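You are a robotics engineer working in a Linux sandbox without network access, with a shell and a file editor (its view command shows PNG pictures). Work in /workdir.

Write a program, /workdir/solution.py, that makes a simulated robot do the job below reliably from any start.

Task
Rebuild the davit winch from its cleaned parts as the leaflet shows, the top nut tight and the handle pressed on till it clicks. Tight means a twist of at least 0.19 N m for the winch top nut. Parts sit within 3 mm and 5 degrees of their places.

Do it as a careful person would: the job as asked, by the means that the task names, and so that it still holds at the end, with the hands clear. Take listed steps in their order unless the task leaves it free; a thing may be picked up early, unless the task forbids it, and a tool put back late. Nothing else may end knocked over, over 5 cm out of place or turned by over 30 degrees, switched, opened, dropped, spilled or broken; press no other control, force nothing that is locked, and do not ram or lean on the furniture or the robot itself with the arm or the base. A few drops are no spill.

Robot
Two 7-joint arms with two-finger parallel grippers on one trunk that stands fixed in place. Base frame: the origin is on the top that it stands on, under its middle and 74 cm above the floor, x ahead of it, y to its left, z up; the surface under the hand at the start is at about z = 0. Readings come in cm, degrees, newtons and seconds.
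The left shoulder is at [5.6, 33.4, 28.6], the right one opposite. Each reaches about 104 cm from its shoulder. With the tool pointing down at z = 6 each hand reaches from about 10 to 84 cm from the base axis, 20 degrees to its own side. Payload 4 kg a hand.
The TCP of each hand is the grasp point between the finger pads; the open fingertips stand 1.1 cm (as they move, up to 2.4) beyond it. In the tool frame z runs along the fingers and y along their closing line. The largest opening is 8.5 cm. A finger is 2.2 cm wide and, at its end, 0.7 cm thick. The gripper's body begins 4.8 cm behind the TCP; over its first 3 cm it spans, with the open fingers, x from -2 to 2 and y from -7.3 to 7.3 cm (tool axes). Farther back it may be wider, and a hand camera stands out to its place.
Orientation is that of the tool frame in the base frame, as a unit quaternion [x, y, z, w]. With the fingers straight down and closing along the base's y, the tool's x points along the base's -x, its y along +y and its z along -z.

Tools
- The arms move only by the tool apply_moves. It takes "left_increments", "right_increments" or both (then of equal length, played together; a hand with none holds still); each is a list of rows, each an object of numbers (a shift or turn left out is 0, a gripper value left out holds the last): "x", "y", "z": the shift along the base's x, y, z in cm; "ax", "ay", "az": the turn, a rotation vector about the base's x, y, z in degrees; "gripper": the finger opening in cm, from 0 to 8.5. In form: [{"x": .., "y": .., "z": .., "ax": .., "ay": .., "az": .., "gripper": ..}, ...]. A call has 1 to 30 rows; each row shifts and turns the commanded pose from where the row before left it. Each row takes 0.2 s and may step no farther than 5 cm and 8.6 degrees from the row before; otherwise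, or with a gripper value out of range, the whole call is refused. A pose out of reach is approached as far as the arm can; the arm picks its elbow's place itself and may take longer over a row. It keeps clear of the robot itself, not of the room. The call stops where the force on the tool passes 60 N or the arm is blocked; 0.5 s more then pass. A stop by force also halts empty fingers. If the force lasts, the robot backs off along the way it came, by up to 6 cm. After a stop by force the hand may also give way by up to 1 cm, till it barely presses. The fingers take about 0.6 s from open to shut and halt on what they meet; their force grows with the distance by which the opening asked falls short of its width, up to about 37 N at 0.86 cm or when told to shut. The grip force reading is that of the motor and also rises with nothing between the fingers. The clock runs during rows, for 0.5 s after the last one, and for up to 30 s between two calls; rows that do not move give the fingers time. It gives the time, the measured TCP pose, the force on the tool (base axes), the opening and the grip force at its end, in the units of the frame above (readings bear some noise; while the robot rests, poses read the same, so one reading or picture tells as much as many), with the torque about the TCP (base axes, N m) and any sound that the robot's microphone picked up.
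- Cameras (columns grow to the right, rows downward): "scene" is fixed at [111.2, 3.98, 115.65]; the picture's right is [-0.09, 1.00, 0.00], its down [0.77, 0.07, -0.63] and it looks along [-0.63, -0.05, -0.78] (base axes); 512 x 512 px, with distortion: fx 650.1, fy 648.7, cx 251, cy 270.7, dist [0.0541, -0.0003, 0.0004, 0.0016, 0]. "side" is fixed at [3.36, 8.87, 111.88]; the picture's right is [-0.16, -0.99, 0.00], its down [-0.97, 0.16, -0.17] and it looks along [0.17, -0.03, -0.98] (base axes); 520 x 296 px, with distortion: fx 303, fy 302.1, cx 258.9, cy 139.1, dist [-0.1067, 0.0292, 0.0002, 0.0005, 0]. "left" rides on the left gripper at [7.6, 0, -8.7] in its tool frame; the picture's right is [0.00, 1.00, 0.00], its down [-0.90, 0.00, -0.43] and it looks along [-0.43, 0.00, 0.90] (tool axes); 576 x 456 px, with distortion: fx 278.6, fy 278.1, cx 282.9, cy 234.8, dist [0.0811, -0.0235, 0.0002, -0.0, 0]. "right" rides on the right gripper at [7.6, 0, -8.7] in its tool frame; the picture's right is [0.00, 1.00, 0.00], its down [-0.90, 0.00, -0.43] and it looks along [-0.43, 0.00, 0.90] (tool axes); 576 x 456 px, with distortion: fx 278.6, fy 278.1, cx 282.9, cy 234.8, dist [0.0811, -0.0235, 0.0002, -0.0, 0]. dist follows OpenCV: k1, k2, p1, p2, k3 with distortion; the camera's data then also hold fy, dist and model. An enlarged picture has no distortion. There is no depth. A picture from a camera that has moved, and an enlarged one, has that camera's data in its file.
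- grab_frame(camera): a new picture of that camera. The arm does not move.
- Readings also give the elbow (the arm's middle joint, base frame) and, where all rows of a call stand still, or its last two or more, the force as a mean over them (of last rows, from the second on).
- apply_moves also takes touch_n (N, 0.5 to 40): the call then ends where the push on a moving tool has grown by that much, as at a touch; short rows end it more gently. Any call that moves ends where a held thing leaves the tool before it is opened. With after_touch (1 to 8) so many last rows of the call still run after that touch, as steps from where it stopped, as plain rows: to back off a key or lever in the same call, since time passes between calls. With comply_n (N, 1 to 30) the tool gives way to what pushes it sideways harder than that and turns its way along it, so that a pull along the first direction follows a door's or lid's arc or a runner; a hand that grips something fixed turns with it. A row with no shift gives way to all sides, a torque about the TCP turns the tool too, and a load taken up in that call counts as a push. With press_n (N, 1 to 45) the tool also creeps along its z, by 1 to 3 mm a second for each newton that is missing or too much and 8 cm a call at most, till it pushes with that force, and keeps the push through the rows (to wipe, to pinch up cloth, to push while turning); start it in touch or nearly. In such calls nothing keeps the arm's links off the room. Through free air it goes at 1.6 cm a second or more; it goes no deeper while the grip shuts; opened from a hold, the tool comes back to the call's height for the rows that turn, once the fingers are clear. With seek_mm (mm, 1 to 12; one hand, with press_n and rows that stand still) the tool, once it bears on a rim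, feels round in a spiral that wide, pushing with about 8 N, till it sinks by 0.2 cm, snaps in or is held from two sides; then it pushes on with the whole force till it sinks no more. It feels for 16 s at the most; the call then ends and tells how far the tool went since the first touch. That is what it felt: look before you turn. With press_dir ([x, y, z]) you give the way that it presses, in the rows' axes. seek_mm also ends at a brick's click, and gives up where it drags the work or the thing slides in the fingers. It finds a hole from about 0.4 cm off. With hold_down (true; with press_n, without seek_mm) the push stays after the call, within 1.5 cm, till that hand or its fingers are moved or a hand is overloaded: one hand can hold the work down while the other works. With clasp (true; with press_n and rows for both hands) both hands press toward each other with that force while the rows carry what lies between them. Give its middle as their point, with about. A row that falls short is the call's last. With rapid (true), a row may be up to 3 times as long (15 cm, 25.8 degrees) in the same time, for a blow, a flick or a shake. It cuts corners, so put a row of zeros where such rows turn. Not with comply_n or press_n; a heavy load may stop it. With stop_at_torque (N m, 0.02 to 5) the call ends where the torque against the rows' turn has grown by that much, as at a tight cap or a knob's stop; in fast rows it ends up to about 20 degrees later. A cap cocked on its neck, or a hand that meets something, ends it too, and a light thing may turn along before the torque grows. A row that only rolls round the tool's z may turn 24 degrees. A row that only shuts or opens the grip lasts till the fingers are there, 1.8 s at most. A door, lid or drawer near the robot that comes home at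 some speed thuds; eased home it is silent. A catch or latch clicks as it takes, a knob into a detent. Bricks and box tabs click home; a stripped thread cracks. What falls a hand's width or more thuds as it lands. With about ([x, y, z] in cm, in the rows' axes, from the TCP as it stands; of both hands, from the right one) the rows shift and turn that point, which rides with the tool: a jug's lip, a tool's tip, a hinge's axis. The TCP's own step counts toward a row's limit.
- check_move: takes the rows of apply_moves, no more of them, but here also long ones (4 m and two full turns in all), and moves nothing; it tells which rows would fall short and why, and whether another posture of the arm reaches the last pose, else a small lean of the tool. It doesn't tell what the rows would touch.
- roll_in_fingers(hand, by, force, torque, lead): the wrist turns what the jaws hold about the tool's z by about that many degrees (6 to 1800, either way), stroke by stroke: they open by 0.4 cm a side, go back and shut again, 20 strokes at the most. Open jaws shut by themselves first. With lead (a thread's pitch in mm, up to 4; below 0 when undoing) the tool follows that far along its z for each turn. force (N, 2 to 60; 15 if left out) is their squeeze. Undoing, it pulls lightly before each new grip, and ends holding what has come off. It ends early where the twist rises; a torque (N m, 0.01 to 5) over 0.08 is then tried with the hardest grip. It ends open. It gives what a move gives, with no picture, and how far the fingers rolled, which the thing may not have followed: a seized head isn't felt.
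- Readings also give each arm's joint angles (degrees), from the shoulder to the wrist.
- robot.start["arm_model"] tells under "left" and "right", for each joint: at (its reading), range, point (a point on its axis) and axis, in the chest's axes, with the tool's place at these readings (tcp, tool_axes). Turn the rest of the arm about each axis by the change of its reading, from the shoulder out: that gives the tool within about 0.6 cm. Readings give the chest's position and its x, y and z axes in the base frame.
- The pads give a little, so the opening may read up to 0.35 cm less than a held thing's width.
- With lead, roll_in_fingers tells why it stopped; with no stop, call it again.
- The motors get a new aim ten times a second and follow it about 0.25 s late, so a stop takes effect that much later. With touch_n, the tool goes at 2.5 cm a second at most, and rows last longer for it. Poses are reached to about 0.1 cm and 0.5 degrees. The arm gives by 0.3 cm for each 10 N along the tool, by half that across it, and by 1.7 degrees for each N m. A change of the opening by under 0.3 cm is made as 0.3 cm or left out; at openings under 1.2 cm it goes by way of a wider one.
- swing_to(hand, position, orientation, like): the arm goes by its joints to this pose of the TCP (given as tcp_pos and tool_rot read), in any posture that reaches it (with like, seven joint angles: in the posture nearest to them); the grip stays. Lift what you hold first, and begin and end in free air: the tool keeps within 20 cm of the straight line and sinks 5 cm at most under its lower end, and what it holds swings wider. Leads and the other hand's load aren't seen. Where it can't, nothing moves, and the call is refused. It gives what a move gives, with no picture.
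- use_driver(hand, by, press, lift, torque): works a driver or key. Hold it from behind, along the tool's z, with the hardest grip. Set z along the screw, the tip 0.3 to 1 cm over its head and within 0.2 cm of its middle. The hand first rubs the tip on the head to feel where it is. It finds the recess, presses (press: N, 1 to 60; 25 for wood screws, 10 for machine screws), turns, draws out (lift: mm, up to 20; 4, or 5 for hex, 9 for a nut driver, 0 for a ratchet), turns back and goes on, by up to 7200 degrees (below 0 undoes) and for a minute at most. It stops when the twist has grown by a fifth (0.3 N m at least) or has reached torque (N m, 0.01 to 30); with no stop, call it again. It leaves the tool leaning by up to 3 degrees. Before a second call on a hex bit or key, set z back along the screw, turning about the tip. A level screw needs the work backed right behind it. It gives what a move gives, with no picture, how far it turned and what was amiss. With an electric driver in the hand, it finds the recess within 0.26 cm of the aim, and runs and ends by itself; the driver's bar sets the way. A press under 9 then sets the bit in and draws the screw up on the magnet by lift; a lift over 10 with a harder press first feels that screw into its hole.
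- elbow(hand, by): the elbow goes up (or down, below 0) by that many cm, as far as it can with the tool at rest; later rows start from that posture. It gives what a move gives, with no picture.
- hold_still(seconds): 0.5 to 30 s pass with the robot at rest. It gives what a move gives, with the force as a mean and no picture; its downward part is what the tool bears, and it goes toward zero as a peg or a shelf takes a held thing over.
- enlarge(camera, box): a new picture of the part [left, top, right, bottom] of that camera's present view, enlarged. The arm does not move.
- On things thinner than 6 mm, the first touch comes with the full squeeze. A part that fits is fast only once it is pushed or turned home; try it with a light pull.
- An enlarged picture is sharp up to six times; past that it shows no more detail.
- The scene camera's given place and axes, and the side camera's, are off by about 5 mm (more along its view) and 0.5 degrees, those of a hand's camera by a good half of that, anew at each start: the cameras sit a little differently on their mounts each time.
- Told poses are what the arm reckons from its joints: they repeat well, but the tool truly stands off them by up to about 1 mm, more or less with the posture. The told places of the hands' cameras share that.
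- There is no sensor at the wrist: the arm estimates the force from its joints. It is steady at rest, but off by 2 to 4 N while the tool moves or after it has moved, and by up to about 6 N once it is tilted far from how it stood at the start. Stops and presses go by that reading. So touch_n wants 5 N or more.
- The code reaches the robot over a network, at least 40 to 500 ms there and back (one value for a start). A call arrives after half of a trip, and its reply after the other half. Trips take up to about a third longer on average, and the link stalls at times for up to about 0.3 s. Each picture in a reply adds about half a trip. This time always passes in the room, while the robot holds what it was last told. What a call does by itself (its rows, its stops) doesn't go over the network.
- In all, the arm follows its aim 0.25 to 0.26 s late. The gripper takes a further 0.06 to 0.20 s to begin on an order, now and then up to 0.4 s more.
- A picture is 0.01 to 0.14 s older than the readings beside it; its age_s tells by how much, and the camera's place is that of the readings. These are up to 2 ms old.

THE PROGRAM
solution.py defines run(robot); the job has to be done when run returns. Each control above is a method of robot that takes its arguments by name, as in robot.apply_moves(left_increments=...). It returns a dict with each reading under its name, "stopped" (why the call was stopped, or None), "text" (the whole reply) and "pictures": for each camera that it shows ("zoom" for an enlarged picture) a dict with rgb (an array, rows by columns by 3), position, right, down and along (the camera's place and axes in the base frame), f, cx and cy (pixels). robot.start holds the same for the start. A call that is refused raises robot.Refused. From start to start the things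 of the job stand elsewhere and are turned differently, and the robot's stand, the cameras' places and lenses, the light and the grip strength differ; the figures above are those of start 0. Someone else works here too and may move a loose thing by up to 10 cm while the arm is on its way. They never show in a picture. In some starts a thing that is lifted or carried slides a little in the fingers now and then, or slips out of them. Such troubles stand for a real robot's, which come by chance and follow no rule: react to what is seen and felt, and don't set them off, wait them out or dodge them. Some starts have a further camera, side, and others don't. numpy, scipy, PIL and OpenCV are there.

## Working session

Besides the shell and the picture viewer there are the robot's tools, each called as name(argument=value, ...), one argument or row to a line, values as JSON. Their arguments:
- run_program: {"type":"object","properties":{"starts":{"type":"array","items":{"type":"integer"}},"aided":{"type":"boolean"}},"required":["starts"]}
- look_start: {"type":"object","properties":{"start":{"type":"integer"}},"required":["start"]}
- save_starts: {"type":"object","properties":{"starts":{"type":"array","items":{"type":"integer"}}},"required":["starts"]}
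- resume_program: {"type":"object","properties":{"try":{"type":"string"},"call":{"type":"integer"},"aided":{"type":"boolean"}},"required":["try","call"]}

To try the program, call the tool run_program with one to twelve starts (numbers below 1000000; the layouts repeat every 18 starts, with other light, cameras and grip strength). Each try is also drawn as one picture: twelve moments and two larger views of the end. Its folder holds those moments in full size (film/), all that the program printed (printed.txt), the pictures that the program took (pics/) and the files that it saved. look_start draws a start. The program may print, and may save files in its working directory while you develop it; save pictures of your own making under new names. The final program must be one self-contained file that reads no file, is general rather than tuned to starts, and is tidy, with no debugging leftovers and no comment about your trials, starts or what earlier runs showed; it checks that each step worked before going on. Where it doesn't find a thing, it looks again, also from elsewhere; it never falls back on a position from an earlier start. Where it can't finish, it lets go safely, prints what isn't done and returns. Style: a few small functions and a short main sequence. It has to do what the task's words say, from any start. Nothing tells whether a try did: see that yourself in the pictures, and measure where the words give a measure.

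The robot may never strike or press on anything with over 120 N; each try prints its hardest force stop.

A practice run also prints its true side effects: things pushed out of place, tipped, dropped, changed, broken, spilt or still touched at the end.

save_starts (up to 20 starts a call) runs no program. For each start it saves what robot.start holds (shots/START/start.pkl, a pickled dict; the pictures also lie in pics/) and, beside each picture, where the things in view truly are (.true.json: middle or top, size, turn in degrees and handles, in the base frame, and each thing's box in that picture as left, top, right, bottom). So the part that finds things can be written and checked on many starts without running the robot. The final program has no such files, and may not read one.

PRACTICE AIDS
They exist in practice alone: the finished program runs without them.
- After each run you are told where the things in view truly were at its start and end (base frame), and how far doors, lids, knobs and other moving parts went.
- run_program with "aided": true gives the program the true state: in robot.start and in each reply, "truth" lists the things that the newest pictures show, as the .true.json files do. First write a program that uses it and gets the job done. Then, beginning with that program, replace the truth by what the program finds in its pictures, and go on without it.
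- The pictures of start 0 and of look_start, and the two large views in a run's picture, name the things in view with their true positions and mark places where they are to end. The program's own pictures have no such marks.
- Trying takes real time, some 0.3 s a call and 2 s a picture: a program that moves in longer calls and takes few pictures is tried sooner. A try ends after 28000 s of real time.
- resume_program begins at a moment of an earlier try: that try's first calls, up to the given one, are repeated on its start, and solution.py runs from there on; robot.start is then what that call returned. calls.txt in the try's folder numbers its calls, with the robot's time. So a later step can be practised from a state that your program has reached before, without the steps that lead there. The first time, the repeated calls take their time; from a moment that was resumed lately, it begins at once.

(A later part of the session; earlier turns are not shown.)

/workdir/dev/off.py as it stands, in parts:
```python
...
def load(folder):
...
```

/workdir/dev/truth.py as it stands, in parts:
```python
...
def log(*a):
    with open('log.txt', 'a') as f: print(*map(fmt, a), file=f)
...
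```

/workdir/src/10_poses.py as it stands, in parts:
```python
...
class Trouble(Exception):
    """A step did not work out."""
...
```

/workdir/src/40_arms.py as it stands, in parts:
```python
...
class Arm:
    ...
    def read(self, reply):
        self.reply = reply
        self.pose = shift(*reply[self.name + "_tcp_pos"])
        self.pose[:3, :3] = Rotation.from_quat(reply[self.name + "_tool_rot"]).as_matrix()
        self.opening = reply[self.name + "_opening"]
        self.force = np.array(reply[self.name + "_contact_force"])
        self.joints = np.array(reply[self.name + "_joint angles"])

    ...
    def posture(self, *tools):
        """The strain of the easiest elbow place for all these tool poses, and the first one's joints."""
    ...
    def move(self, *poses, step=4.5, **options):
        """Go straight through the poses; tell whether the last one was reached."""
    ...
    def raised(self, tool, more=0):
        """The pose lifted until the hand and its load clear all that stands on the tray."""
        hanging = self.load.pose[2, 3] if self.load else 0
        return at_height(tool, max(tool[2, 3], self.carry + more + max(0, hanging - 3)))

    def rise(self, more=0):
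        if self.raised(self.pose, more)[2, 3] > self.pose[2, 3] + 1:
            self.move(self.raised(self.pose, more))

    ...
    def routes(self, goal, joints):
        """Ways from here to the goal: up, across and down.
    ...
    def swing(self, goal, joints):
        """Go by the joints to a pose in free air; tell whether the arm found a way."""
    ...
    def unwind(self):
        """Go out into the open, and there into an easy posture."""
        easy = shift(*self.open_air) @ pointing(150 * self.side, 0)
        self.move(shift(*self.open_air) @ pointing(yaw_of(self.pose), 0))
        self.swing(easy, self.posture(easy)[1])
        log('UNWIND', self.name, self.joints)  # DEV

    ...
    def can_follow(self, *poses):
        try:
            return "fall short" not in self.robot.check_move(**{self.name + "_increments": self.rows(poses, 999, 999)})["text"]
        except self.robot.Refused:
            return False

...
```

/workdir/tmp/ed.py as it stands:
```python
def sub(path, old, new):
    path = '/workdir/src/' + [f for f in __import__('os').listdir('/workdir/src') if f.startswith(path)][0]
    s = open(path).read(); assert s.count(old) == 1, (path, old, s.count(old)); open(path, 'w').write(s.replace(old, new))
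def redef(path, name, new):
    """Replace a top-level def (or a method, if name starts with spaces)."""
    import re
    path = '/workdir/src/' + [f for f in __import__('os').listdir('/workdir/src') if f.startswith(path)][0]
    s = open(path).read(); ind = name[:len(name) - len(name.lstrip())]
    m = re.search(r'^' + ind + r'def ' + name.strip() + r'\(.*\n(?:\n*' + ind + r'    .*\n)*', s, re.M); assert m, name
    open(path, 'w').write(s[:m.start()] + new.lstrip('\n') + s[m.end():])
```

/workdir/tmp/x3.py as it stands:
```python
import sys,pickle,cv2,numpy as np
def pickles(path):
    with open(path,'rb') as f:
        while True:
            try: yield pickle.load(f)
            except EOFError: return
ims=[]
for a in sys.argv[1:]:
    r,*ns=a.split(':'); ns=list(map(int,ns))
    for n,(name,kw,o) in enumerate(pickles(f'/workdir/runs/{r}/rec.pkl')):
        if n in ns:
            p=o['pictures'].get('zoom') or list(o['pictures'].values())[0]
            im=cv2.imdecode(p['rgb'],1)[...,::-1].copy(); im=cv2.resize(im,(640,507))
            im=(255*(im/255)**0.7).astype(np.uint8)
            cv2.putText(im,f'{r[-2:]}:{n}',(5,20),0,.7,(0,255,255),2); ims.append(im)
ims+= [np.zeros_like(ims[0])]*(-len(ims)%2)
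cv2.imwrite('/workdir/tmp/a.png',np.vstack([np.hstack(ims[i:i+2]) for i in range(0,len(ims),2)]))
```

```bash
cd /workdir && show() { grep -v "^    play" runs/$1/log.txt | grep -n "call $2\b" | grep "TROUBLE\|LOST" | head -1 | cut -d: -f1 | { read n; grep -v "^    play" runs/$1/log.txt | sed -n "$((n-$3)),$((n+${4:-0}))p"  | sed 's/  */ /g' | cut -c1-190; }; echo ---; }; show 022_start51 350 5 1; show 022_start51 392 7 6; show 022_start55 372 3 0; show 022_start58 132 4 6; show 022_start55 331 6 4; cat > tmp/x4.py <<'E'
import sys,pickle,glob,numpy as np
def pickles(path):
    with open(path,'rb') as f:
        while True:
            try: yield pickle.load(f)
            except EOFError: return
for d in sorted(sum([glob.glob(f'/workdir/runs/{a}*') for a in sys.argv[1:]],[])):
    last=None; out=[]
    for n,(name,kw,o) in enumerate(pickles(d+'/rec.pkl')):
        if 'left_tcp_pos' not in o: continue
        for h in 'left','right':
            j=o[h+'_joint angles']
            if last and (j[5]<0)!=(last[h+'_joint angles'][5]<0): out.append(f"{n}{h[0]}{name[0]} j5={j[4]:.0f} j6={j[5]:.0f}")
        last=o
    print(d[-11:],out)
E
python3 tmp/x4.py 019 022
```

```text
 lowered [-0.06 -0.01 0.14 -0.02 0.06 0.2 ] [0. 0.2 0.2]
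 found 343 pawl 0.89 [32.23 1.47 5.79] lean 0 yaw -89 true pawl off [ 0.03 -0.03 -0.01] tilt 180 yaw -89.0 | pawl:0.89 pawl:0.89 pawl:0.41 ev 7.13
RESULT 343 pawl [-0.06 0.03 0.01 -0.02 0. 0.26] true pawl off [ 0.03 -0.03 -0.01] tilt 180 yaw -89.0
PLAN aside pawl right 16.00 [17.09 20.88 0.94] tilt 9 w 2.45 yaw 0 -174 [25.79 21.15 3.34] call 343 t 497.90
 reject 350 pawl 0.13 [17.16 21.09 0.73] lean 103 yaw -73 true pawl off [ -2.14 -15.81 -1.47] tilt 18 yaw -148.0 | pawlL:0.10 pawlL:0.13 pawlL:0.13 ev -0.45
TROUBLE the pawl is not where it should be call 350
TROUBLE no pawl is within reach call 351
---
 reject 361 pawl 0.21 [13.94 50.23 0.48] lean 90 yaw 177 true pawl off [-5.36 13.33 -1.72] tilt 18 yaw -148.0 | pawlL:0.21 pawlL:0.20 spacerL:0.16 ev 0.09
 found 362 pawl 0.68 [19.35 36.8 2.04] lean 8 yaw -150 true pawl off [ 0.05 -0.1 -0.16] tilt 18 yaw -148.0 | pawl:0.67 pawl:0.35 pawlL:0.23 ev 5.31
PLAN aside pawl left 10.73 [19.35 36.8 2.04] tilt 52 w 1.21 yaw 39 -111 [26.6 29.25 4.29] call 362 t 776.60
 found 367 pawl 0.66 [19.34 36.77 2.1 ] lean 11 yaw -148 true pawl off [ 0.04 -0.13 -0.1 ] tilt 18 yaw -148.0 | pawl:0.70 pawl:0.34 pawl:0.33 ev 5.34
 gripped 1.19 1.17
PLAN direct pawl right 3.72 [27.56 31.47 1.85] tilt 38 w 2.45 yaw -27 -60 [37.51 -2.04 7.87] call 379 t 771.90
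 found 386 pawl 0.73 [27.75 31.61 1.85] lean 0 yaw 55 true pawl off [-0.05 0.01 -0.05] tilt 0 yaw 56.0 | pawl:0.73 pawl:0.43 pawl:0.40 ev 5.91
TROUBLE the pawl is not in the fingers call 392
 reject 403 pawl 0.29 [ 4.25 52.46 0.48] lean 90 yaw -88 true pawl off [-29.95 20.66 -1.42] tilt 0 yaw 13.0 | pawlL:0.29 pawl:0.24 pawl:0.24 ev 0.82
 reject 404 pawl 0.21 [ 8.58 50.24 0.48] lean 90 yaw 3 true pawl off [-25.62 18.44 -1.42] tilt 0 yaw 13.0 | pawlL:0.21 pawlL:0.20 pawl:0.17 ev 0.10
 reject 405 pawl 0.26 [13.84 52.19 0.79] lean 116 yaw -153 true pawl off [-20.36 20.39 -1.11] tilt 0 yaw 13.0 | pawlL:0.21 pawlL:0.15 pawl:0.14 ev 0.60
 reject 406 pawl 0.27 [ 4.35 52.18 0.76] lean 116 yaw -136 true pawl off [-29.85 20.38 -1.14] tilt 0 yaw 13.0 | pawl:0.24 pawlL:0.24 pawlL:0.23 ev 0.66
 reject 407 pawl 0.19 [15.51 50.25 0.48] lean 90 yaw -180 true pawl off [-18.69 18.45 -1.42] tilt 0 yaw 13.0 | pawlL:0.19 pawlL:0.17 spacerL:0.15 ev -0.10
 reject 412 pawl 0.38 [35.24 52.78 0.48] lean 90 yaw 1 true pawl off [ 1.04 20.98 -1.42] tilt 0 yaw 13.0 | pawlL:0.38 pawlL:0.30 spacerL:0.19 ev 1.36
---
 found 360 pawl 0.67 [13.03 28.98 0.48] lean 90 yaw -50 true pawl off [-0.17 -0.12 -0.02] tilt 90 yaw -140.0 | pawlL:0.67 pawlL:0.63 pawlL:0.63 ev 3.02
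PLAN aside pawl right 22.38 [13.03 28.98 0.48] tilt 52 w 2.44 yaw -50 -50 [28.8 26.97 3.73] call 360 t 686.20
 found 368 pawl 0.69 [13.32 29.14 0.48] lean 90 yaw 131 true pawl off [ 0.12 0.04 -0.02] tilt 90 yaw -140.0 | pawlL:0.69 pawlL:0.69 pawlL:0.47 ev 3.04
TROUBLE the pawl is not in the fingers call 372
---
RESULT 119 large gear [-0.02 -0.02 0.01 -0.08 0.04 1.42] true large gear off [-0.02 0. -0.02] tilt 0 yaw -148.0
PLAN direct small gear right 4.24 [31.2 25.94 1.9 ] tilt 45 w 2.65 yaw -46 -12 [39.91 1.16 5.86] call 119 t 269.30
 found 124 small gear 0.76 [31.35 25.98 1.91] lean 0 yaw 0 true small gear off [-0.05 0.08 0.01] tilt 0 yaw 14.0 | small g:0.76 small g:0.75 small gL:0.11 ev 9.84
 gripped 2.44 2.65
TROUBLE the small gear is not in the fingers call 132
 reject 143 pawl 0.26 [ 4.65 52.63 0.48] lean 90 yaw -90 true pawl off [-11.05 14.63 -0.02] tilt 90 yaw -68.0 | pawlL:0.26 pawl:0.24 pawl:0.19 ev 0.57
 found 144 small gear 0.75 [31.47 25.83 1.9 ] lean 0 yaw -3 true small gear off [-0.23 -0.17 0. ] tilt 0 yaw 12.0 | small g:0.75 pawl:0.22 pawl:0.21 ev 9.81
PLAN direct small gear left 4.48 [31.47 25.83 1.9 ] tilt 45 w 2.65 yaw 20 11 [39.92 1.62 5.86] call 144 t 322.20
 found 149 small gear 0.77 [31.63 25.95 1.9 ] lean 0 yaw 177 true small gear off [-0.07 -0.05 0. ] tilt 0 yaw 12.0 | small g:0.77 small g:0.77 small gL:0.10 ev 9.97
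 gripped 2.44 2.65
 held 163 small gear 0.63 [-0.07 -0.03 0.04 -0.68 0.45 -3.73] true small gear off [-0.06 -0.05 0.05] tilt 0 yaw 0.0
---
 base [-0.1 0.01 -0.03 0. -0.01 -0.2 ] 0.51
 lowered [-0.01 -0.07 0.08 0.01 -0.04 -0.45] [-0.7 -0.5 9.9]
 found 327 pawl 0.86 [32.24 6.42 5.78] lean 0 yaw -90 true pawl off [ 0.04 0.02 -0.02] tilt 0 yaw -90.0 | pawl:0.86 pawl:0.84 pawl:0.37 ev 6.81
RESULT 327 pawl [-0.14 -0.07 0. 0. -0. -0.43] true pawl off [ 0.04 0.02 -0.02] tilt 0 yaw -90.0
PLAN aside drum right 3.13 [44.18 -8.33 6.38] tilt 0 w 5.79 yaw -138 -138 [ 37.78 -13.58 11.93] call 327 t 626.80
 reject 331 drum 0.10 [41.23 -6.25 6.43] lean 0 yaw -1 true drum off [3.93 2.85 0.03] tilt 0 yaw -163.0 | drum:0.10 drum:0.07 drum:0.03 ev -5.20
TROUBLE the drum is not where it should be call 331
PLAN aside pawl right 11.67 [16.48 30.7 0.7 ] tilt 26 w 1.17 yaw 149 59 [27.4 30.27 4.09] call 332 t 655.10
 found 336 pawl 0.80 [16.34 30.64 0.7 ] lean 0 yaw 139 true pawl off [0.04 0.04 0. ] tilt 0 yaw 140.0 | pawl:0.80 pawl:0.80 pawlL:0.49 ev 4.66
 gripped 1.17 1.17
TROUBLE the pawl is not in the fingers call 345
---
019_start45 ['469ra j5=10 j6=-0', '471ra j5=9 j6=4']
019_start46 []
019_start47 []
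019_start48 ['112ra j5=-2 j6=-59', '125ra j5=5 j6=87']
019_start49 ['177ra j5=-19 j6=-35', '201rs j5=-0 j6=89']
019_start50 ['102ra j5=-52 j6=-12', '116ra j5=-25 j6=94', '417ra j5=66 j6=-12', '428ra j5=16 j6=26']
022_start51 []
022_start52 ['207ra j5=30 j6=-12', '218ra j5=14 j6=66']
022_start53 []
022_start55 ['551ra j5=-0 j6=-54']
022_start58 ['179ra j5=29 j6=-37', '189ra j5=7 j6=75']
022_start60 []
```

```bash
cd /workdir && cat > tmp/e1.py <<'E'
exec(open('/workdir/tmp/ed.py').read())
redef('40', '    travel', '''
    def travel(self, goal, *onward):
        """Go to a pose above the work, in a posture from which the onward poses can be reached.

        An empty hand that arrives with its wrist turned over is swung round at once: a loaded one seldom can be.
        """
        self.aim = (goal, *onward)[-1]
        strain, joints = self.posture(goal, *onward)
        for attempt in range(4 if strain < np.inf else 0):
            route = next((route for route in self.routes(goal, joints) if self.can_follow(*route, *onward)), None)
            if route and self.move(*route) and (self.load or attempt or abs(self.joints[4] - joints[4]) < 100):
                return
            if route and self.reply["stopped"]:
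                break
            log('SHORT' if route else 'SWING', self.name, attempt, goal[:3, 3], self.joints, joints, self.robot.last.get('text', '')[:200])  # DEV
            self.rise(6)
            if attempt < 3 and not self.swing(self.raised(goal, 6), joints):
                self.unwind()
        raise Trouble("the arm does not get there")
''')
E
python3 tmp/e1.py; grep -v "^    play" runs/022_start52/log.txt | sed 's/  */ /g' | grep -n "true small gear\|TROUBLE\|SURVEY\|PLAN" | cut -c1-200 | head -50; cat tmp/w5.py; cat src/30_views.py
```

```text
20: reject 47 pawl 0.24 [30.5 50.37 0.48] lean 90 yaw -4 true small gear off [ 9.3 10.17 -1.72] tilt 16 yaw 85.0 | pawlL:0.23 pawlL:0.24 spacerL:0.19 ev 0.29
21: found 48 small gear 0.61 [26.87 34.81 1.9 ] lean 0 yaw -176 true small gear off [-0.03 0.01 -0. ] tilt 0 yaw 86.0 | small g:0.61 spacerL:0.34 spacerL:0.32 ev 7.88
22: reject 49 pawl 0.24 [28.68 50.27 0.58] lean 96 yaw -50 true small gear off [ 7.48 10.07 -1.62] tilt 16 yaw 85.0 | pawlL:0.23 pawlL:0.21 pawl:0.20 ev 0.33
24: reject 55 handle 0.32 [11.56 49.19 1.28] lean 90 yaw -9 true small gear off [-9.64 8.99 -0.92] tilt 16 yaw 85.0 | handleL:0.32 handleL:0.32 handleL:0.32 ev 6.65
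27: found 58 small gear 0.66 [23.34 33.33 1.9 ] lean 0 yaw 13 true small gear off [-0.06 -0.07 -0. ] tilt 0 yaw -130.0 | small g:0.66 spacerL:0.26 pawlL:0.28 ev 8.07
28: reject 59 pawl 0.25 [ 5.23 52.36 0.7 ] lean 0 yaw -170 true small gear off [-15.97 12.16 -1.5 ] tilt 16 yaw 85.0 | pawl:0.25 pawl:0.24 pawlL:0.23 ev 0.46
29: reject 60 pawl 0.24 [ 8.62 50.31 0.48] lean 90 yaw 1 true small gear off [-12.58 10.11 -1.72] tilt 16 yaw 85.0 | pawlL:0.24 pawlL:0.21 spacerL:0.20 ev 0.30
31: reject 62 pawl 0.24 [13.99 50.28 0.48] lean 90 yaw 178 true small gear off [-7.21 10.08 -1.72] tilt 16 yaw 85.0 | pawlL:0.24 pawlL:0.21 pawl:0.18 ev 0.25
32: reject 63 spacer 0.29 [26.89 34.12 2.91] lean 93 yaw 117 true small gear off [-0.01 -0.68 1.01] tilt 0 yaw 86.0 | pawlL:0.31 spacerL:0.27 spacerL:0.25 ev 1.20
33: reject 64 pawl 0.19 [16.16 50.67 0.7 ] lean 0 yaw 10 true small gear off [-5.04 10.47 -1.5 ] tilt 16 yaw 85.0 | pawl:0.19 pawlL:0.19 spacerL:0.17 ev -0.07
34: reject 65 pawl 0.25 [ 5.94 52.78 0.7 ] lean 0 yaw 81 true small gear off [-15.26 12.58 -1.5 ] tilt 16 yaw 85.0 | pawl:0.25 pawl:0.22 pawlL:0.23 ev 0.49
47:SURVEY 14 lacks ['small gear'] call 95
48:PLAN direct large gear right 4.90 [25.57 15.4 1.9 ] tilt 60 w 4.10 yaw 174 115 [34.89 2.9 5.48] call 95 t 198.00
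57: reject 134 pawl 0.23 [30.52 50.34 0.48] lean 90 yaw 0 true small gear off [ 9.32 10.14 -1.72] tilt 16 yaw 85.0 | pawlL:0.23 pawlL:0.23 spacerL:0.18 ev 0.25
58: reject 135 pawl 0.26 [28.69 50.34 0.48] lean 90 yaw -1 true small gear off [ 7.49 10.14 -1.72] tilt 16 yaw 85.0 | pawlL:0.26 spacerL:0.23 pawl:0.22 ev 0.50
61: reject 142 pawl 0.25 [ 5.26 52.33 0.7 ] lean 0 yaw -172 true small gear off [-15.94 12.13 -1.5 ] tilt 16 yaw 85.0 | pawl:0.25 pawlL:0.25 pawl:0.24 ev 0.50
62: reject 143 pawl 0.27 [11.26 52.19 0.85] lean 116 yaw -149 true small gear off [-9.94 11.99 -1.35] tilt 16 yaw 85.0 | spacerL:0.20 pawlL:0.20 pawlL:0.19 ev 0.67
63: reject 144 pawl 0.24 [13.96 50.26 0.48] lean 90 yaw 177 true small gear off [-7.24 10.06 -1.72] tilt 16 yaw 85.0 | pawlL:0.24 pawlL:0.23 spacerL:0.17 ev 0.30
64: reject 145 spacer 0.28 [23.39 32.67 2.9 ] lean 93 yaw 120 true small gear off [-0.01 -0.73 1. ] tilt 0 yaw -130.0 | pawlL:0.27 bearingL:0.24 spacerL:0.24 ev 1.00
65: reject 146 pawl 0.21 [15.72 50.23 0.68] lean 109 yaw -62 true small gear off [-5.48 10.03 -1.52] tilt 16 yaw 85.0 | pawlL:0.19 pawlL:0.19 bearingL:0.17 ev 0.07
66: reject 147 pawl 0.28 [ 4.51 52.22 0.82] lean 116 yaw -144 true small gear off [-16.69 12.02 -1.38] tilt 16 yaw 85.0 | pawl:0.24 pawlL:0.26 pawlL:0.25 ev 0.71
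67:PLAN direct small gear right 4.34 [26.87 34.81 1.9 ] tilt 60 w 2.65 yaw -41 -34 [40.33 0.39 5.55] call 157 t 315.40
68: found 162 small gear 0.67 [26.82 34.84 1.91] lean 0 yaw -176 true small gear off [-0.08 0.04 0.01] tilt 0 yaw 86.0 | small g:0.67 small g:0.67 small gL:0.11 ev 8.60
70: held 172 small gear 0.53 [ 0. -0.01 0.02 0.48 0.02 -0.07] true small gear off [-0.09 0.02 0.06] tilt 0 yaw 93.0
73: found 182 small gear 0.61 [38.74 1.46 3.88] lean 0 yaw 14 true small gear off [-0.06 0.06 -0.02] tilt 0 yaw 96.0 | small g:0.61 small g:0.61 small g:0.09 ev 7.38
74:RESULT 182 small gear [ -0.11 0.08 0.01 -0.01 0.09 -177.26] true small gear off [-0.06 0.06 -0.02] tilt 0 yaw 96.0
76: found 203 small gear 0.63 [27.08 25.17 1.9 ] lean 0 yaw 10 true small gear off [-0.02 -0.03 -0. ] tilt 0 yaw -110.0 | small g:0.63 spacerL:0.32 pawlL:0.37 ev 8.38
77:PLAN direct small gear right 4.05 [27.08 25.17 1.9 ] tilt 52 w 2.65 yaw -125 139 [32.86 5.18 5.74] call 203 t 383.00
78: found 210 small gear 0.79 [27.01 25.2 1.9 ] lean 0 yaw -170 true small gear off [-0.09 0. -0. ] tilt 0 yaw -110.0 | small g:0.79 small g:0.79 small g:0.11 ev 10.31
80: held 220 small gear 0.59 [ 0.05 0.05 -0.06 -0.4 0.13 0.33] true small gear off [-0.03 0.04 0.03] tilt 0 yaw 153.0
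83: found 227 small gear 0.68 [33.88 4.15 3.88] lean 0 yaw -176 true small gear off [-0.02 -0.05 -0.02] tilt 0 yaw 153.0 | small g:0.68 small g:0.68 small g:0.14 ev 8.35
84:RESULT 227 small gear [-0.1 -0.06 0.01 -0.01 -0.01 90.03] true small gear off [-0.02 -0.05 -0.02] tilt 0 yaw 153.0
85:PLAN direct small gear left 4.11 [23.34 33.33 1.9 ] tilt 52 w 2.65 yaw -77 -116 [33.45 -2.48 5.74] call 227 t 397.10
87:TROUBLE the small gear is not where it should be call 234
88: reject 240 pawl 0.27 [ 4.33 52.55 0.48] lean 90 yaw -90 true small gear off [-16.87 12.35 -1.72] tilt 16 yaw 85.0 | pawlL:0.27 pawl:0.24 pawl:0.23 ev 0.62
89: reject 241 pawl 0.26 [ 8.61 50.33 0.48] lean 90 yaw 1 true small gear off [-12.59 10.13 -1.72] tilt 16 yaw 85.0 | pawlL:0.26 pawlL:0.21 pawl:0.16 ev 0.47
90: reject 242 pawl 0.24 [13.97 50.27 0.48] lean 90 yaw 177 true small gear off [-7.23 10.07 -1.72] tilt 16 yaw 85.0 | pawlL:0.24 pawlL:0.19 bearingL:0.18 ev 0.30
91: reject 243 pawl 0.20 [15.56 50.29 0.48] lean 90 yaw -180 true small gear off [-5.64 10.09 -1.72] tilt 16 yaw 85.0 | pawlL:0.20 spacerL:0.18 bearingL:0.16 ev 0.02
92: reject 244 pawl 0.24 [ 4.34 52.56 0.48] lean 90 yaw -89 true small gear off [-16.86 12.36 -1.72] tilt 16 yaw 85.0 | pawl:0.24 pawl:0.23 pawlL:0.24 ev 0.38
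94: reject 250 pawl 0.22 [30.19 50.31 0.48] lean 90 yaw -180 true small gear off [ 8.99 10.11 -1.72] tilt 16 yaw 85.0 | pawlL:0.22 pawlL:0.21 spacerL:0.18 ev 0.17
95: reject 251 pawl 0.25 [28.67 50.32 0.53] lean 95 yaw -27 true small gear off [ 7.47 10.12 -1.67] tilt 16 yaw 85.0 | pawlL:0.23 pawlL:0.23 pawl:0.20 ev 0.39
98:TROUBLE no small gear is within reach call 271
119: found 323 spacer 0.50 [24.13 52.7 1.67] lean 90 yaw -91 true small gear off [ 2.93 12.5 -0.53] tilt 16 yaw 85.0 | spacerL:0.50 bearingL:0.44 spacerL:0.42 ev 4.18
120: reject 324 spacer 0.27 [29.93 48.59 1.68] lean 90 yaw -90 true small gear off [ 8.73 8.39 -0.52] tilt 16 yaw 85.0 | spacerL:0.27 pawlL:0.29 pawlL:0.29 ev 0.99
122: reject 326 pawl 0.26 [15.5 50.09 0.48] lean 90 yaw -179 true small gear off [-5.7 9.89 -1.72] tilt 16 yaw 85.0 | pawlL:0.26 pawlL:0.26 pawl:0.17 ev 0.42
124: reject 328 pawl 0.15 [20.32 51.34 0.7 ] lean 0 yaw -170 true small gear off [-0.88 11.14 -1.5 ] tilt 16 yaw 85.0 | pawlL:0.17 pawl:0.15 bearingL:0.14 ev -0.50
125: reject 329 pawl 0.23 [13.9 50.11 0.48] lean 90 yaw 179 true small gear off [-7.3 9.91 -1.72] tilt 16 yaw 85.0 | pawlL:0.23 pawlL:0.18 spacerL:0.18 ev 0.18
126: reject 330 spacer 0.30 [29.91 48.59 1.68] lean 90 yaw -89 true small gear off [ 8.71 8.39 -0.52] tilt 16 yaw 85.0 | spacerL:0.30 bearingL:0.27 pawlL:0.26 ev 1.37
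128: reject 336 pawl 0.32 [20.74 39.97 2.01] lean 100 yaw -166 true small gear off [-0.46 -0.23 -0.19] tilt 16 yaw 85.0 | pawlL:0.26 spacerL:0.24 spacerL:0.22 ev 0.84
135:TROUBLE no small gear is within reach call 342
# identify again, drawing the result (left raw, right overlay): run:call ...
exec(open('/workdir/dev/st.py').read())
ims=[]
for a in sys.argv[1:]:
    f,*only=a.split(':')
    for s,b,v in states(f,'identify',[int(x) for x in only]):
        p=identify(b,v,[ALL[k] for k in s['kinds']],b.parts[s['known']] if s['known'] is not None else None)
        c=v.project(p.middle if p else v.point); h=int(2.6/v.pixel(v.point)); k=330/(2*h)
        for items in [], [(p.kind.shape,p.pose)] if p else []:
            im=draw(v,items,k); x,y=(c*k).astype(int); im=np.pad(im,((165,165),(165,165),(0,0)))[y:y+330,x:x+330].copy()
            cv2.putText(im,f"{f[4:]} {s['n']}",(3,14),0,.5,(255,255,0),1); ims.append(im)
sheet(ims,4)
# ---------------------------------------------------------------- pictures

MARGIN = 185


def grain(colours):
    """The edges of an image as complex numbers: twice their normal's angle, and a size that tends to 1."""
    slope = cv2.Sobel(colours, -1, 0, 1) / 4 + 1j * cv2.Sobel(colours, -1, 1, 0) / 4
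    floor = 6 + 0.08 * colours.mean(2)
    return (slope ** 2).sum(2) / ((abs(slope) ** 2).sum(2) + floor ** 2)


class View:
    """A hand camera's enlarged picture round a point, with the shapes that stand in its way."""

    def __init__(self, arm, picture, point):
        self.arm, self.point = arm, np.array(point, float)
        self.image = cv2.GaussianBlur(picture["rgb"].astype(np.float32), (0, 0), 0.8)
        self.size = np.array(self.image.shape[1::-1])
        self.focal, self.centre = picture["f"], np.array([picture["cx"], picture["cy"]])
        self.told = shift(*picture["position"])
        axes = np.array([picture["right"], picture["down"], picture["along"]])
        self.told[:3, :3] = Rotation.from_matrix(axes.T).as_matrix()
        fingers = Shape([solid for spans in finger_boxes(arm.opening) for solid in box(*spans)], spacing=5)
        self.screens = [(fingers, arm.pose)]
        self.cover([])

    @property
    def camera(self):
        return self.told @ self.arm.mount

    @property
    def eye(self):
        return self.camera[:3, 3]

    def project(self, points):
        local = apply(inv(self.camera), points)
        return local[..., :2] / local[..., 2:].clip(1) * self.focal + self.centre

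    def ground(self, pixel, z):
        """The point at that height which a pixel shows."""
        ray = self.camera[:3, :3] @ np.r_[(pixel - self.centre) / self.focal, 1]
        return self.eye + ray * (z - self.eye[2]) / min(ray[2], -0.1)

    def pixel(self, point):
        """The size of a pixel at that point."""
        return apply(inv(self.camera), point)[2] / self.focal

    def shows(self, points):
        pixels = self.project(points)
        seen = ((pixels > 3) & (pixels < self.size - 4)).all(1)
        for shape, pose in self.screens:
            seen &= ~shape.hides(apply(inv(pose), points), apply(inv(pose), self.eye))
        return seen

    def sample(self, columns, rows):
        return cv2.remap(self.image, np.float32(columns), np.float32(rows), cv2.INTER_LINEAR, borderMode=cv2.BORDER_REPLICATE)

    def screen(self, things, points):
        """Allow for those of the placed shapes that hide some of these points."""
        self.screens += [(shape, pose) for shape, pose in things
                         if shape.hides(apply(inv(pose), points), apply(inv(pose), self.eye)).any()]

    def cover(self, things, decks=True):
        """Leave these placed shapes out of all searching; of decks, which may bear a part, perhaps only the outline."""
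        free = np.ones(self.size[::-1], np.uint8)
        for shape, pose in things:
            for solid in shape.solids:
                loops, size = self.project(apply(pose, solid)).astype(np.int32), np.ptp(np.vstack(solid), axis=0)
                if decks or size[1] < 8 or size[2] > 1:
                    cv2.fillConvexPoly(free, cv2.convexHull(np.vstack(loops)), 0)
                else:
                    cv2.polylines(free, loops, True, 0)
        self.free, self.maps = cv2.erode(free, np.ones((9, 9)), borderValue=0), {}

    @cached_property
    def cell(self):
        return np.clip(1.5 * self.pixel(self.point), 0.06, 0.15)

    @cached_property
    def grid(self):
        """The x and y of the cells of a map that covers the picture."""
        corners = np.array([self.ground(self.size * corner, self.point[2])[:2] for corner in product((0, 1), repeat=2)])
        middle, cell = self.point[:2], self.cell
        low, high = np.maximum(corners.min(0), middle - 250 * cell), np.minimum(corners.max(0), middle + 250 * cell)
        return np.stack(np.meshgrid(*map(np.arange, low, high, (cell, cell)), indexing="ij"), axis=2)

    def edge_map(self, z, slant):
        """How clearly, from 0 to 255, an edge runs at that slant through each cell, if it lies at that height."""
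        if z not in self.maps:
            pixels = self.project(np.dstack([self.grid, np.full(self.grid.shape[:2], z)]))
            free = cv2.remap(self.free, pixels.astype(np.float32), None, cv2.INTER_NEAREST)
            self.maps[z] = free * grain(cv2.GaussianBlur(self.sample(*np.moveaxis(pixels, 2, 0)), (0, 0), 0.5))
        if (z, slant) not in self.maps:
            match = (-self.maps[z] * np.exp(-2j * np.radians(slant))).real.clip(0, 1).astype(np.float32) ** 2
            self.maps[z, slant] = np.pad(np.rint(255 * cv2.GaussianBlur(match, (0, 0), 0.6)).astype(np.uint8), MARGIN)
        return self.maps[z, slant]

    def edges_near(self, points, directions, spread):
        """Across each projected edge: its normal, the nearest step in colour, and how clear that is."""
        pixels = self.project(points)
        along = self.project(points + 0.01 * directions) - pixels
        along /= length(along)[:, None] + 1e-9
        across = along[:, ::-1] * (1, -1)
        offsets = np.arange(-np.ceil(3 * spread) - 2, np.ceil(3 * spread) + 2.1, 0.5)
        line = pixels[:, :, None] + across[:, :, None] * offsets
        left, middle, right = (self.sample(*(line + k * along[:, :, None]).swapaxes(0, 1)) for k in (-1, 0, 1))
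        colours = (left + middle + right) / 3
        steps = length(colours[:, 4:] - colours[:, :-4])
        before, step, after = steps[:, :-2], steps[:, 1:-1], steps[:, 2:]
        peak = (step > before) & (step >= after)
        places = offsets[3:-3] + 0.25 * peak * (before - after) / np.minimum(before + after - 2 * step, -1e-6)
        floor = np.hypot(5 + colours @ np.float32([0.02] * 3), 1.5 * length(left - right))[:, 3:-3]
        clear = peak * step ** 2 / (step ** 2 + floor ** 2) * np.exp(-0.5 * (places / spread) ** 2)
        best = np.arange(len(points)), clear.argmax(1)
        return across, pixels + across * places[best][:, None], clear[best]


def visible_edges(view, shape, pose):
    """The shape's edges in the picture, in its own frame, and their share of all its edges."""
    points, directions, weights = shape.edges(apply(inv(pose), view.eye))
    seen = view.shows(apply(pose, points))
    return points[seen], directions[seen], weights[seen], weights[seen].sum() / weights.sum()


def support(view, shape, pose):
    """How well the picture bears out the shape's edges in all directions, from 0 to 1."""
    points, directions, weights, share = visible_edges(view, shape, pose)
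    if share < 0.1:
        return 0.0
    spread = max(1.0, 0.025 / view.pixel(pose[:3, 3]))
    across, _, clear = view.edges_near(apply(pose, points), directions @ pose[:3, :3].T, spread)
    mean = np.average(clear, weights=weights)
    bias = abs(np.average((clear - mean) * (across @ (1, 1j)) ** 2, weights=weights))
    return (mean - bias) * min(1, share / 0.4)


def fit(view, shape, guess, slack, reach=0.15):
    """The pose that lays the shape's edges on the picture's.

    Slack tells how far off the guess may be sideways, in height, in lean and in yaw,
    and reach how far from it the edges are looked for.
    """
    pose, slack = guess, np.array(slack, float)[[0, 0, 1, 2, 2, 3]]
    widest = max(2.0, reach / view.pixel(guess[:3, 3]))
    for number, spread in enumerate(np.geomspace(widest, 1.0, 7)):
        if number % 3 == 0:
            points, directions, weights, share = visible_edges(view, shape, pose)
        if share < 0.1:
            break
        across, targets, clear = view.edges_near(apply(pose, points), directions @ pose[:3, :3].T, spread)
        for _ in range(3):
            placed = apply(pose, points)
            local = apply(inv(view.camera), placed)
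            misses = ((view.project(placed) - targets) * across).sum(1)
            slopes = np.c_[across, -(across * local[:, :2]).sum(1) / local[:, 2]] * view.focal / local[:, 2:] @ view.camera[:3, :3].T
            slopes = np.c_[slopes, np.radians(np.cross(placed - pose[:3, 3], slopes))].T
            trust = 7 * weights * clear / (spread ** 2 + 4 * misses ** 2)
            normal = (slopes * trust) @ slopes.T + np.diag(slack ** -2)
            pull = (slopes * trust) @ misses + difference(guess, pose) / slack ** 2
            pose = nudge(pose, -np.linalg.solve(normal, pull))
    return pose


def edge_scores(view, shape, pose, eye, window):
    """How well the shape's edges, as they look from the eye, match the picture with the shape on each cell of the window."""
    points, directions, weights = shape.edges(apply(inv(pose), eye))
    picks = np.searchsorted(np.cumsum(weights), (np.arange(100) + 0.5) / 100 * weights.sum())
    points, directions = apply(pose, points[picks]), directions[picks] @ pose[:3, :3].T
    rays, levels = (eye - points) / (eye - points)[:, 2:], np.round(points[:, 2:] / 0.4) * 0.4
    slants = np.round(np.angle((directions - rays * directions[:, 2:]) @ (1, 1j, 0), deg=True) / 15).astype(int) % 12
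    steps = np.round((points + rays * (levels - points[:, 2:]))[:, :2] / view.cell).astype(int) + MARGIN
    sums = np.zeros((12, *view.grid[window].shape[:2]), np.uint16)
    for (i, j), z, slant in zip(steps, levels[:, 0], slants):
        sums[slant] += view.edge_map(z, 15 * slant)[i:, j:][window]
    turns = np.exp(2j * np.radians(np.arange(0, 180, 15))).astype(np.complex64)
    return (sums.sum(0, np.float32) - abs(np.tensordot(turns - turns[slants].mean(), sums, 1))) / (100 * 255)


def search(view, shape, rest, period, level, near=None):
    """The two likeliest poses, after their scores, of a shape that rests in this way on that level, perhaps near a point."""
    corners = apply(rest, shape.corners)
    low, high = corners.min(0), corners.max(0)
    rest = shift(*-(low + high)[:2] / 2, level - low[2]) @ rest
    eye, middle, radius = ((0, 0, 300), (0, 0), 999) if near is None else (view.eye - near * (1, 1, 0), near[:2], 2 + shape.size[0] / 5)
    cells = np.nonzero(abs(view.grid - middle).max(2) < radius)
    window, found, best = tuple(slice(index.min(initial=999), index.max(initial=-1) + 1) for index in cells), [], []
    for yaw in np.arange(0, period or 1, min(period / 3 or 1, 10, 500 * view.cell / norm((high - low)[:2]))) if len(cells[0]) else []:
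        scores = edge_scores(view, shape, turn(z=yaw) @ rest, eye, window)
        peaks = np.argwhere((scores >= cv2.dilate(scores, np.ones((19, 19)))) & (scores > 0.5 * scores.max()))
        found += [(scores[i, j], view.grid[window][i, j], yaw) for i, j in peaks]
    for score, place, yaw in sorted(found, key=itemgetter(0), reverse=True):
        if len(best) < 2 and all(norm(place - other[1]) > 1 or abs(wrap(yaw - other[2])) > 25 for other in best):
            best.append((score, place, yaw))
    return [(score, shift(*place) @ turn(z=yaw) @ rest) for score, place, yaw in best]


def busiest(view):
    """The pixel round which the most edges run in all directions, and their share of its surroundings."""
    edges = grain(view.image)
    edges *= abs(edges) ** 2 * view.free
    spread = 0.8 / view.pixel(view.point)
    total, real, imaginary = (cv2.GaussianBlur(part, (0, 0), spread) for part in (abs(edges), edges.real, edges.imag))
    _, share, _, pixel = cv2.minMaxLoc((total - np.hypot(real, imaginary)) * view.free)
    return np.array(pixel), share
```

```bash
cd /workdir && grep -v "^    play" runs/022_start52/log.txt | sed 's/  */ /g' | sed -n '85,87p;136,175p' | cut -c1-170 | grep -v "reject.*pawl 0.[012]"; python3 tmp/x3.py 022_start52:46:54:336:234
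```

```text
PLAN direct small gear left 4.11 [23.34 33.33 1.9 ] tilt 52 w 2.65 yaw -77 -116 [33.45 -2.48 5.74] call 227 t 397.10
 reject 234 small gear 0.08 [26.57 34.3 2.6 ] lean 84 yaw -88 true pawl off [-2.23 4.7 0.7 ] tilt 0 yaw 84.0 | small gL:0.07 small g:0.05 small gL:0.08 ev -0.75
TROUBLE the small gear is not where it should be call 234
 found 347 spacer 0.55 [ 0.08 51.63 1.67] lean 90 yaw 3 true small gear off [-21.12 11.43 -0.53] tilt 16 yaw 85.0 | spacerL:0.55 bearingL:0.47 pawlL:0.45 ev 3.85
 found 348 spacer 0.66 [ 5.93 51.64 1.67] lean 91 yaw -3 true small gear off [-15.27 11.44 -0.53] tilt 16 yaw 85.0 | spacerL:0.66 bearingL:0.54 pawlL:0.53 ev 5.20
 reject 349 pawl 0.30 [20.76 39.94 1.97] lean 100 yaw -166 true small gear off [-0.44 -0.26 -0.23] tilt 16 yaw 85.0 | pawlL:0.24 spacerL:0.24 spacerL:0.21 ev 0.74
 found nothing [-10.93 33.58 1. ]
 found 351 spacer 0.60 [-3.69 51.33 1.69] lean 91 yaw -85 true small gear off [-24.89 11.13 -0.51] tilt 16 yaw 85.0 | bearingL:0.49 spacerL:0.50 pawlL:0.46 ev 3.14
 found 352 pawl 0.60 [10.49 51.57 0.47] lean 90 yaw 88 true small gear off [-10.71 11.37 -1.73] tilt 16 yaw 85.0 | spacerL:0.53 pawlL:0.60 pawlL:0.43 ev 2.60
 found nothing [-10.79 17.34 1. ]
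 found 354 spacer 0.59 [14.47 51.65 1.67] lean 91 yaw -2 true small gear off [-6.73 11.45 -0.53] tilt 16 yaw 85.0 | bearingL:0.50 bearingL:0.48 spacerL:0.59 ev 4.74
 found nothing [-18.47 23.31 1. ]
 found nothing [-12.52 21.54 1. ]
 reject 357 bearing 0.37 [-6.72 36.04 2.02] lean 104 yaw -90 true pawl off [-23.52 8.14 1.32] tilt 0 yaw 93.0 | pawlL:0.27 bearingL:0.21 pawlL:0.24 ev 2.45
 found nothing [-10.81 38.41 1. ]
 found nothing [-20.71 17.99 1. ]
 reject 360 pawl 0.33 [-6.39 20.3 0.86] lean 104 yaw -32 true pawl off [-23.19 -7.6 0.16] tilt 0 yaw 93.0 | pawlL:0.18 pawlL:0.17 spacerL:0.17 ev 1.12
 found 365 small gear 0.67 [21.2 40.16 2.24] lean 16 yaw 3 true small gear off [ 0. -0.04 0.04] tilt 16 yaw 85.0 | small g:0.40 spacerL:0.55 pawlL:0.50 ev 8.26
PLAN direct small gear left 3.87 [21.2 40.16 2.24] tilt 41 w 2.65 yaw 49 -139 [32.86 -2.4 5.74] call 365 t 716.00
 found 370 small gear 0.75 [21.19 40.21 2.24] lean 16 yaw 3 true small gear off [-0.01 0.01 0.04] tilt 16 yaw 85.0 | small g:0.75 small g:0.50 small gL:0.08 ev 9.23
 gripped 2.43 2.65
 held 382 small gear 0.55 [ 0.03 0.02 -0.02 0.17 -0.16 0.36] true small gear off [-0.03 -0.05 0.03] tilt 0 yaw -101.0
 base [-0.01 0.01 0.02 0. 0. 0.01] 0.76
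 lowered [ 0. -0.01 0.04 0.02 0.08 -0.15] [-1.5 -2.4 7.7]
 found 389 small gear 0.69 [33.92 -1.44 3.89] lean 0 yaw 176 true small gear off [ 0.02 -0.04 -0.01] tilt 0 yaw -101.0 | small g:0.69 small g:0.69 small gL:0.17 ev 8.57
RESULT 389 small gear [-0.05 -0.02 0.02 -0.02 -0.01 0.3 ] true small gear off [ 0.02 -0.04 -0.01] tilt 0 yaw -101.0
PLAN direct carrier left 2.17 [44.06 17.89 2.12] tilt 52 w 3.52 yaw 72 60 [36.31 2.62 7.52] call 389 t 763.50
 found 394 carrier 0.72 [44.09 17.9 2.09] lean 0 yaw 12 true carrier off [-0.01 -0. -0.11] tilt 0 yaw -78.0 | carrier:0.72 carrier:0.72 carrier:0.44 ev 41.08
 gripped 3.47 3.52
 held 407 carrier 0.70 [-0.02 -0.04 0.01 -0.19 0.22 0.26] true carrier off [ 0.03 -0.09 -0.1 ] tilt 0 yaw -90.0
 base [ 0.02 -0.02 0.01 -0. -0. 0.07] 0.34
 lowered [-0. 0.01 -0.05 -0.07 0.04 0.02] [-0.4 0.3 5.3]
 found 414 carrier 0.59 [35.61 1.39 5.52] lean 0 yaw 0 true carrier off [ 0.01 -0.01 -0.08] tilt 0 yaw -90.0 | carrier:0.59 carrier:0.59 carrier:0.11 ev 21.92
RESULT 414 carrier [ 0. -0. -0. 0.16 0.33 -0.25] true carrier off [ 0.01 -0.01 -0.08] tilt 0 yaw -90.0
PLAN direct pawl left 3.41 [28.76 29.63 1.9 ] tilt 38 w 2.45 yaw -8 60 [37.6 4.74 7.87] call 414 t 809.40
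 found 419 pawl 0.85 [28.77 29.64 1.9 ] lean 0 yaw 83 true pawl off [-0.03 0.04 -0. ] tilt 0 yaw 84.0 | pawl:0.85 pawl:0.85 pawl:0.41 ev 6.74
 gripped 2.43 2.45
 held 430 pawl 0.70 [ 0.03 -0.01 0.13 0.03 -0.39 0.91] true pawl off [-0.03 -0.02 0.08] tilt 0 yaw 151.0
 base [-0. 0.01 -0.03 -0. -0. -0.01] 0.48
 lowered [ 0.03 -0.07 0.09 0.08 -0.29 -0.17] [-0.9 0.9 5.6]
 found 437 pawl 0.85 [37.34 4.19 5.78] lean 0 yaw 151 true pawl off [-0.06 -0.01 -0.02] tilt 0 yaw 150.0 | pawl:0.85 pawl:0.85 pawlL:0.55 ev 6.73
RESULT 437 pawl [ 0.02 -0.02 0. 0. -0. 0.43] true pawl off [-0.06 -0.01 -0.02] tilt 0 yaw 150.0
PLAN direct pawl left 6.84 [16.77 27.9 0.7 ] tilt 38 w 2.45 yaw 2 -180 [31.69 1.46 7.87] call 437 t 858.70
```

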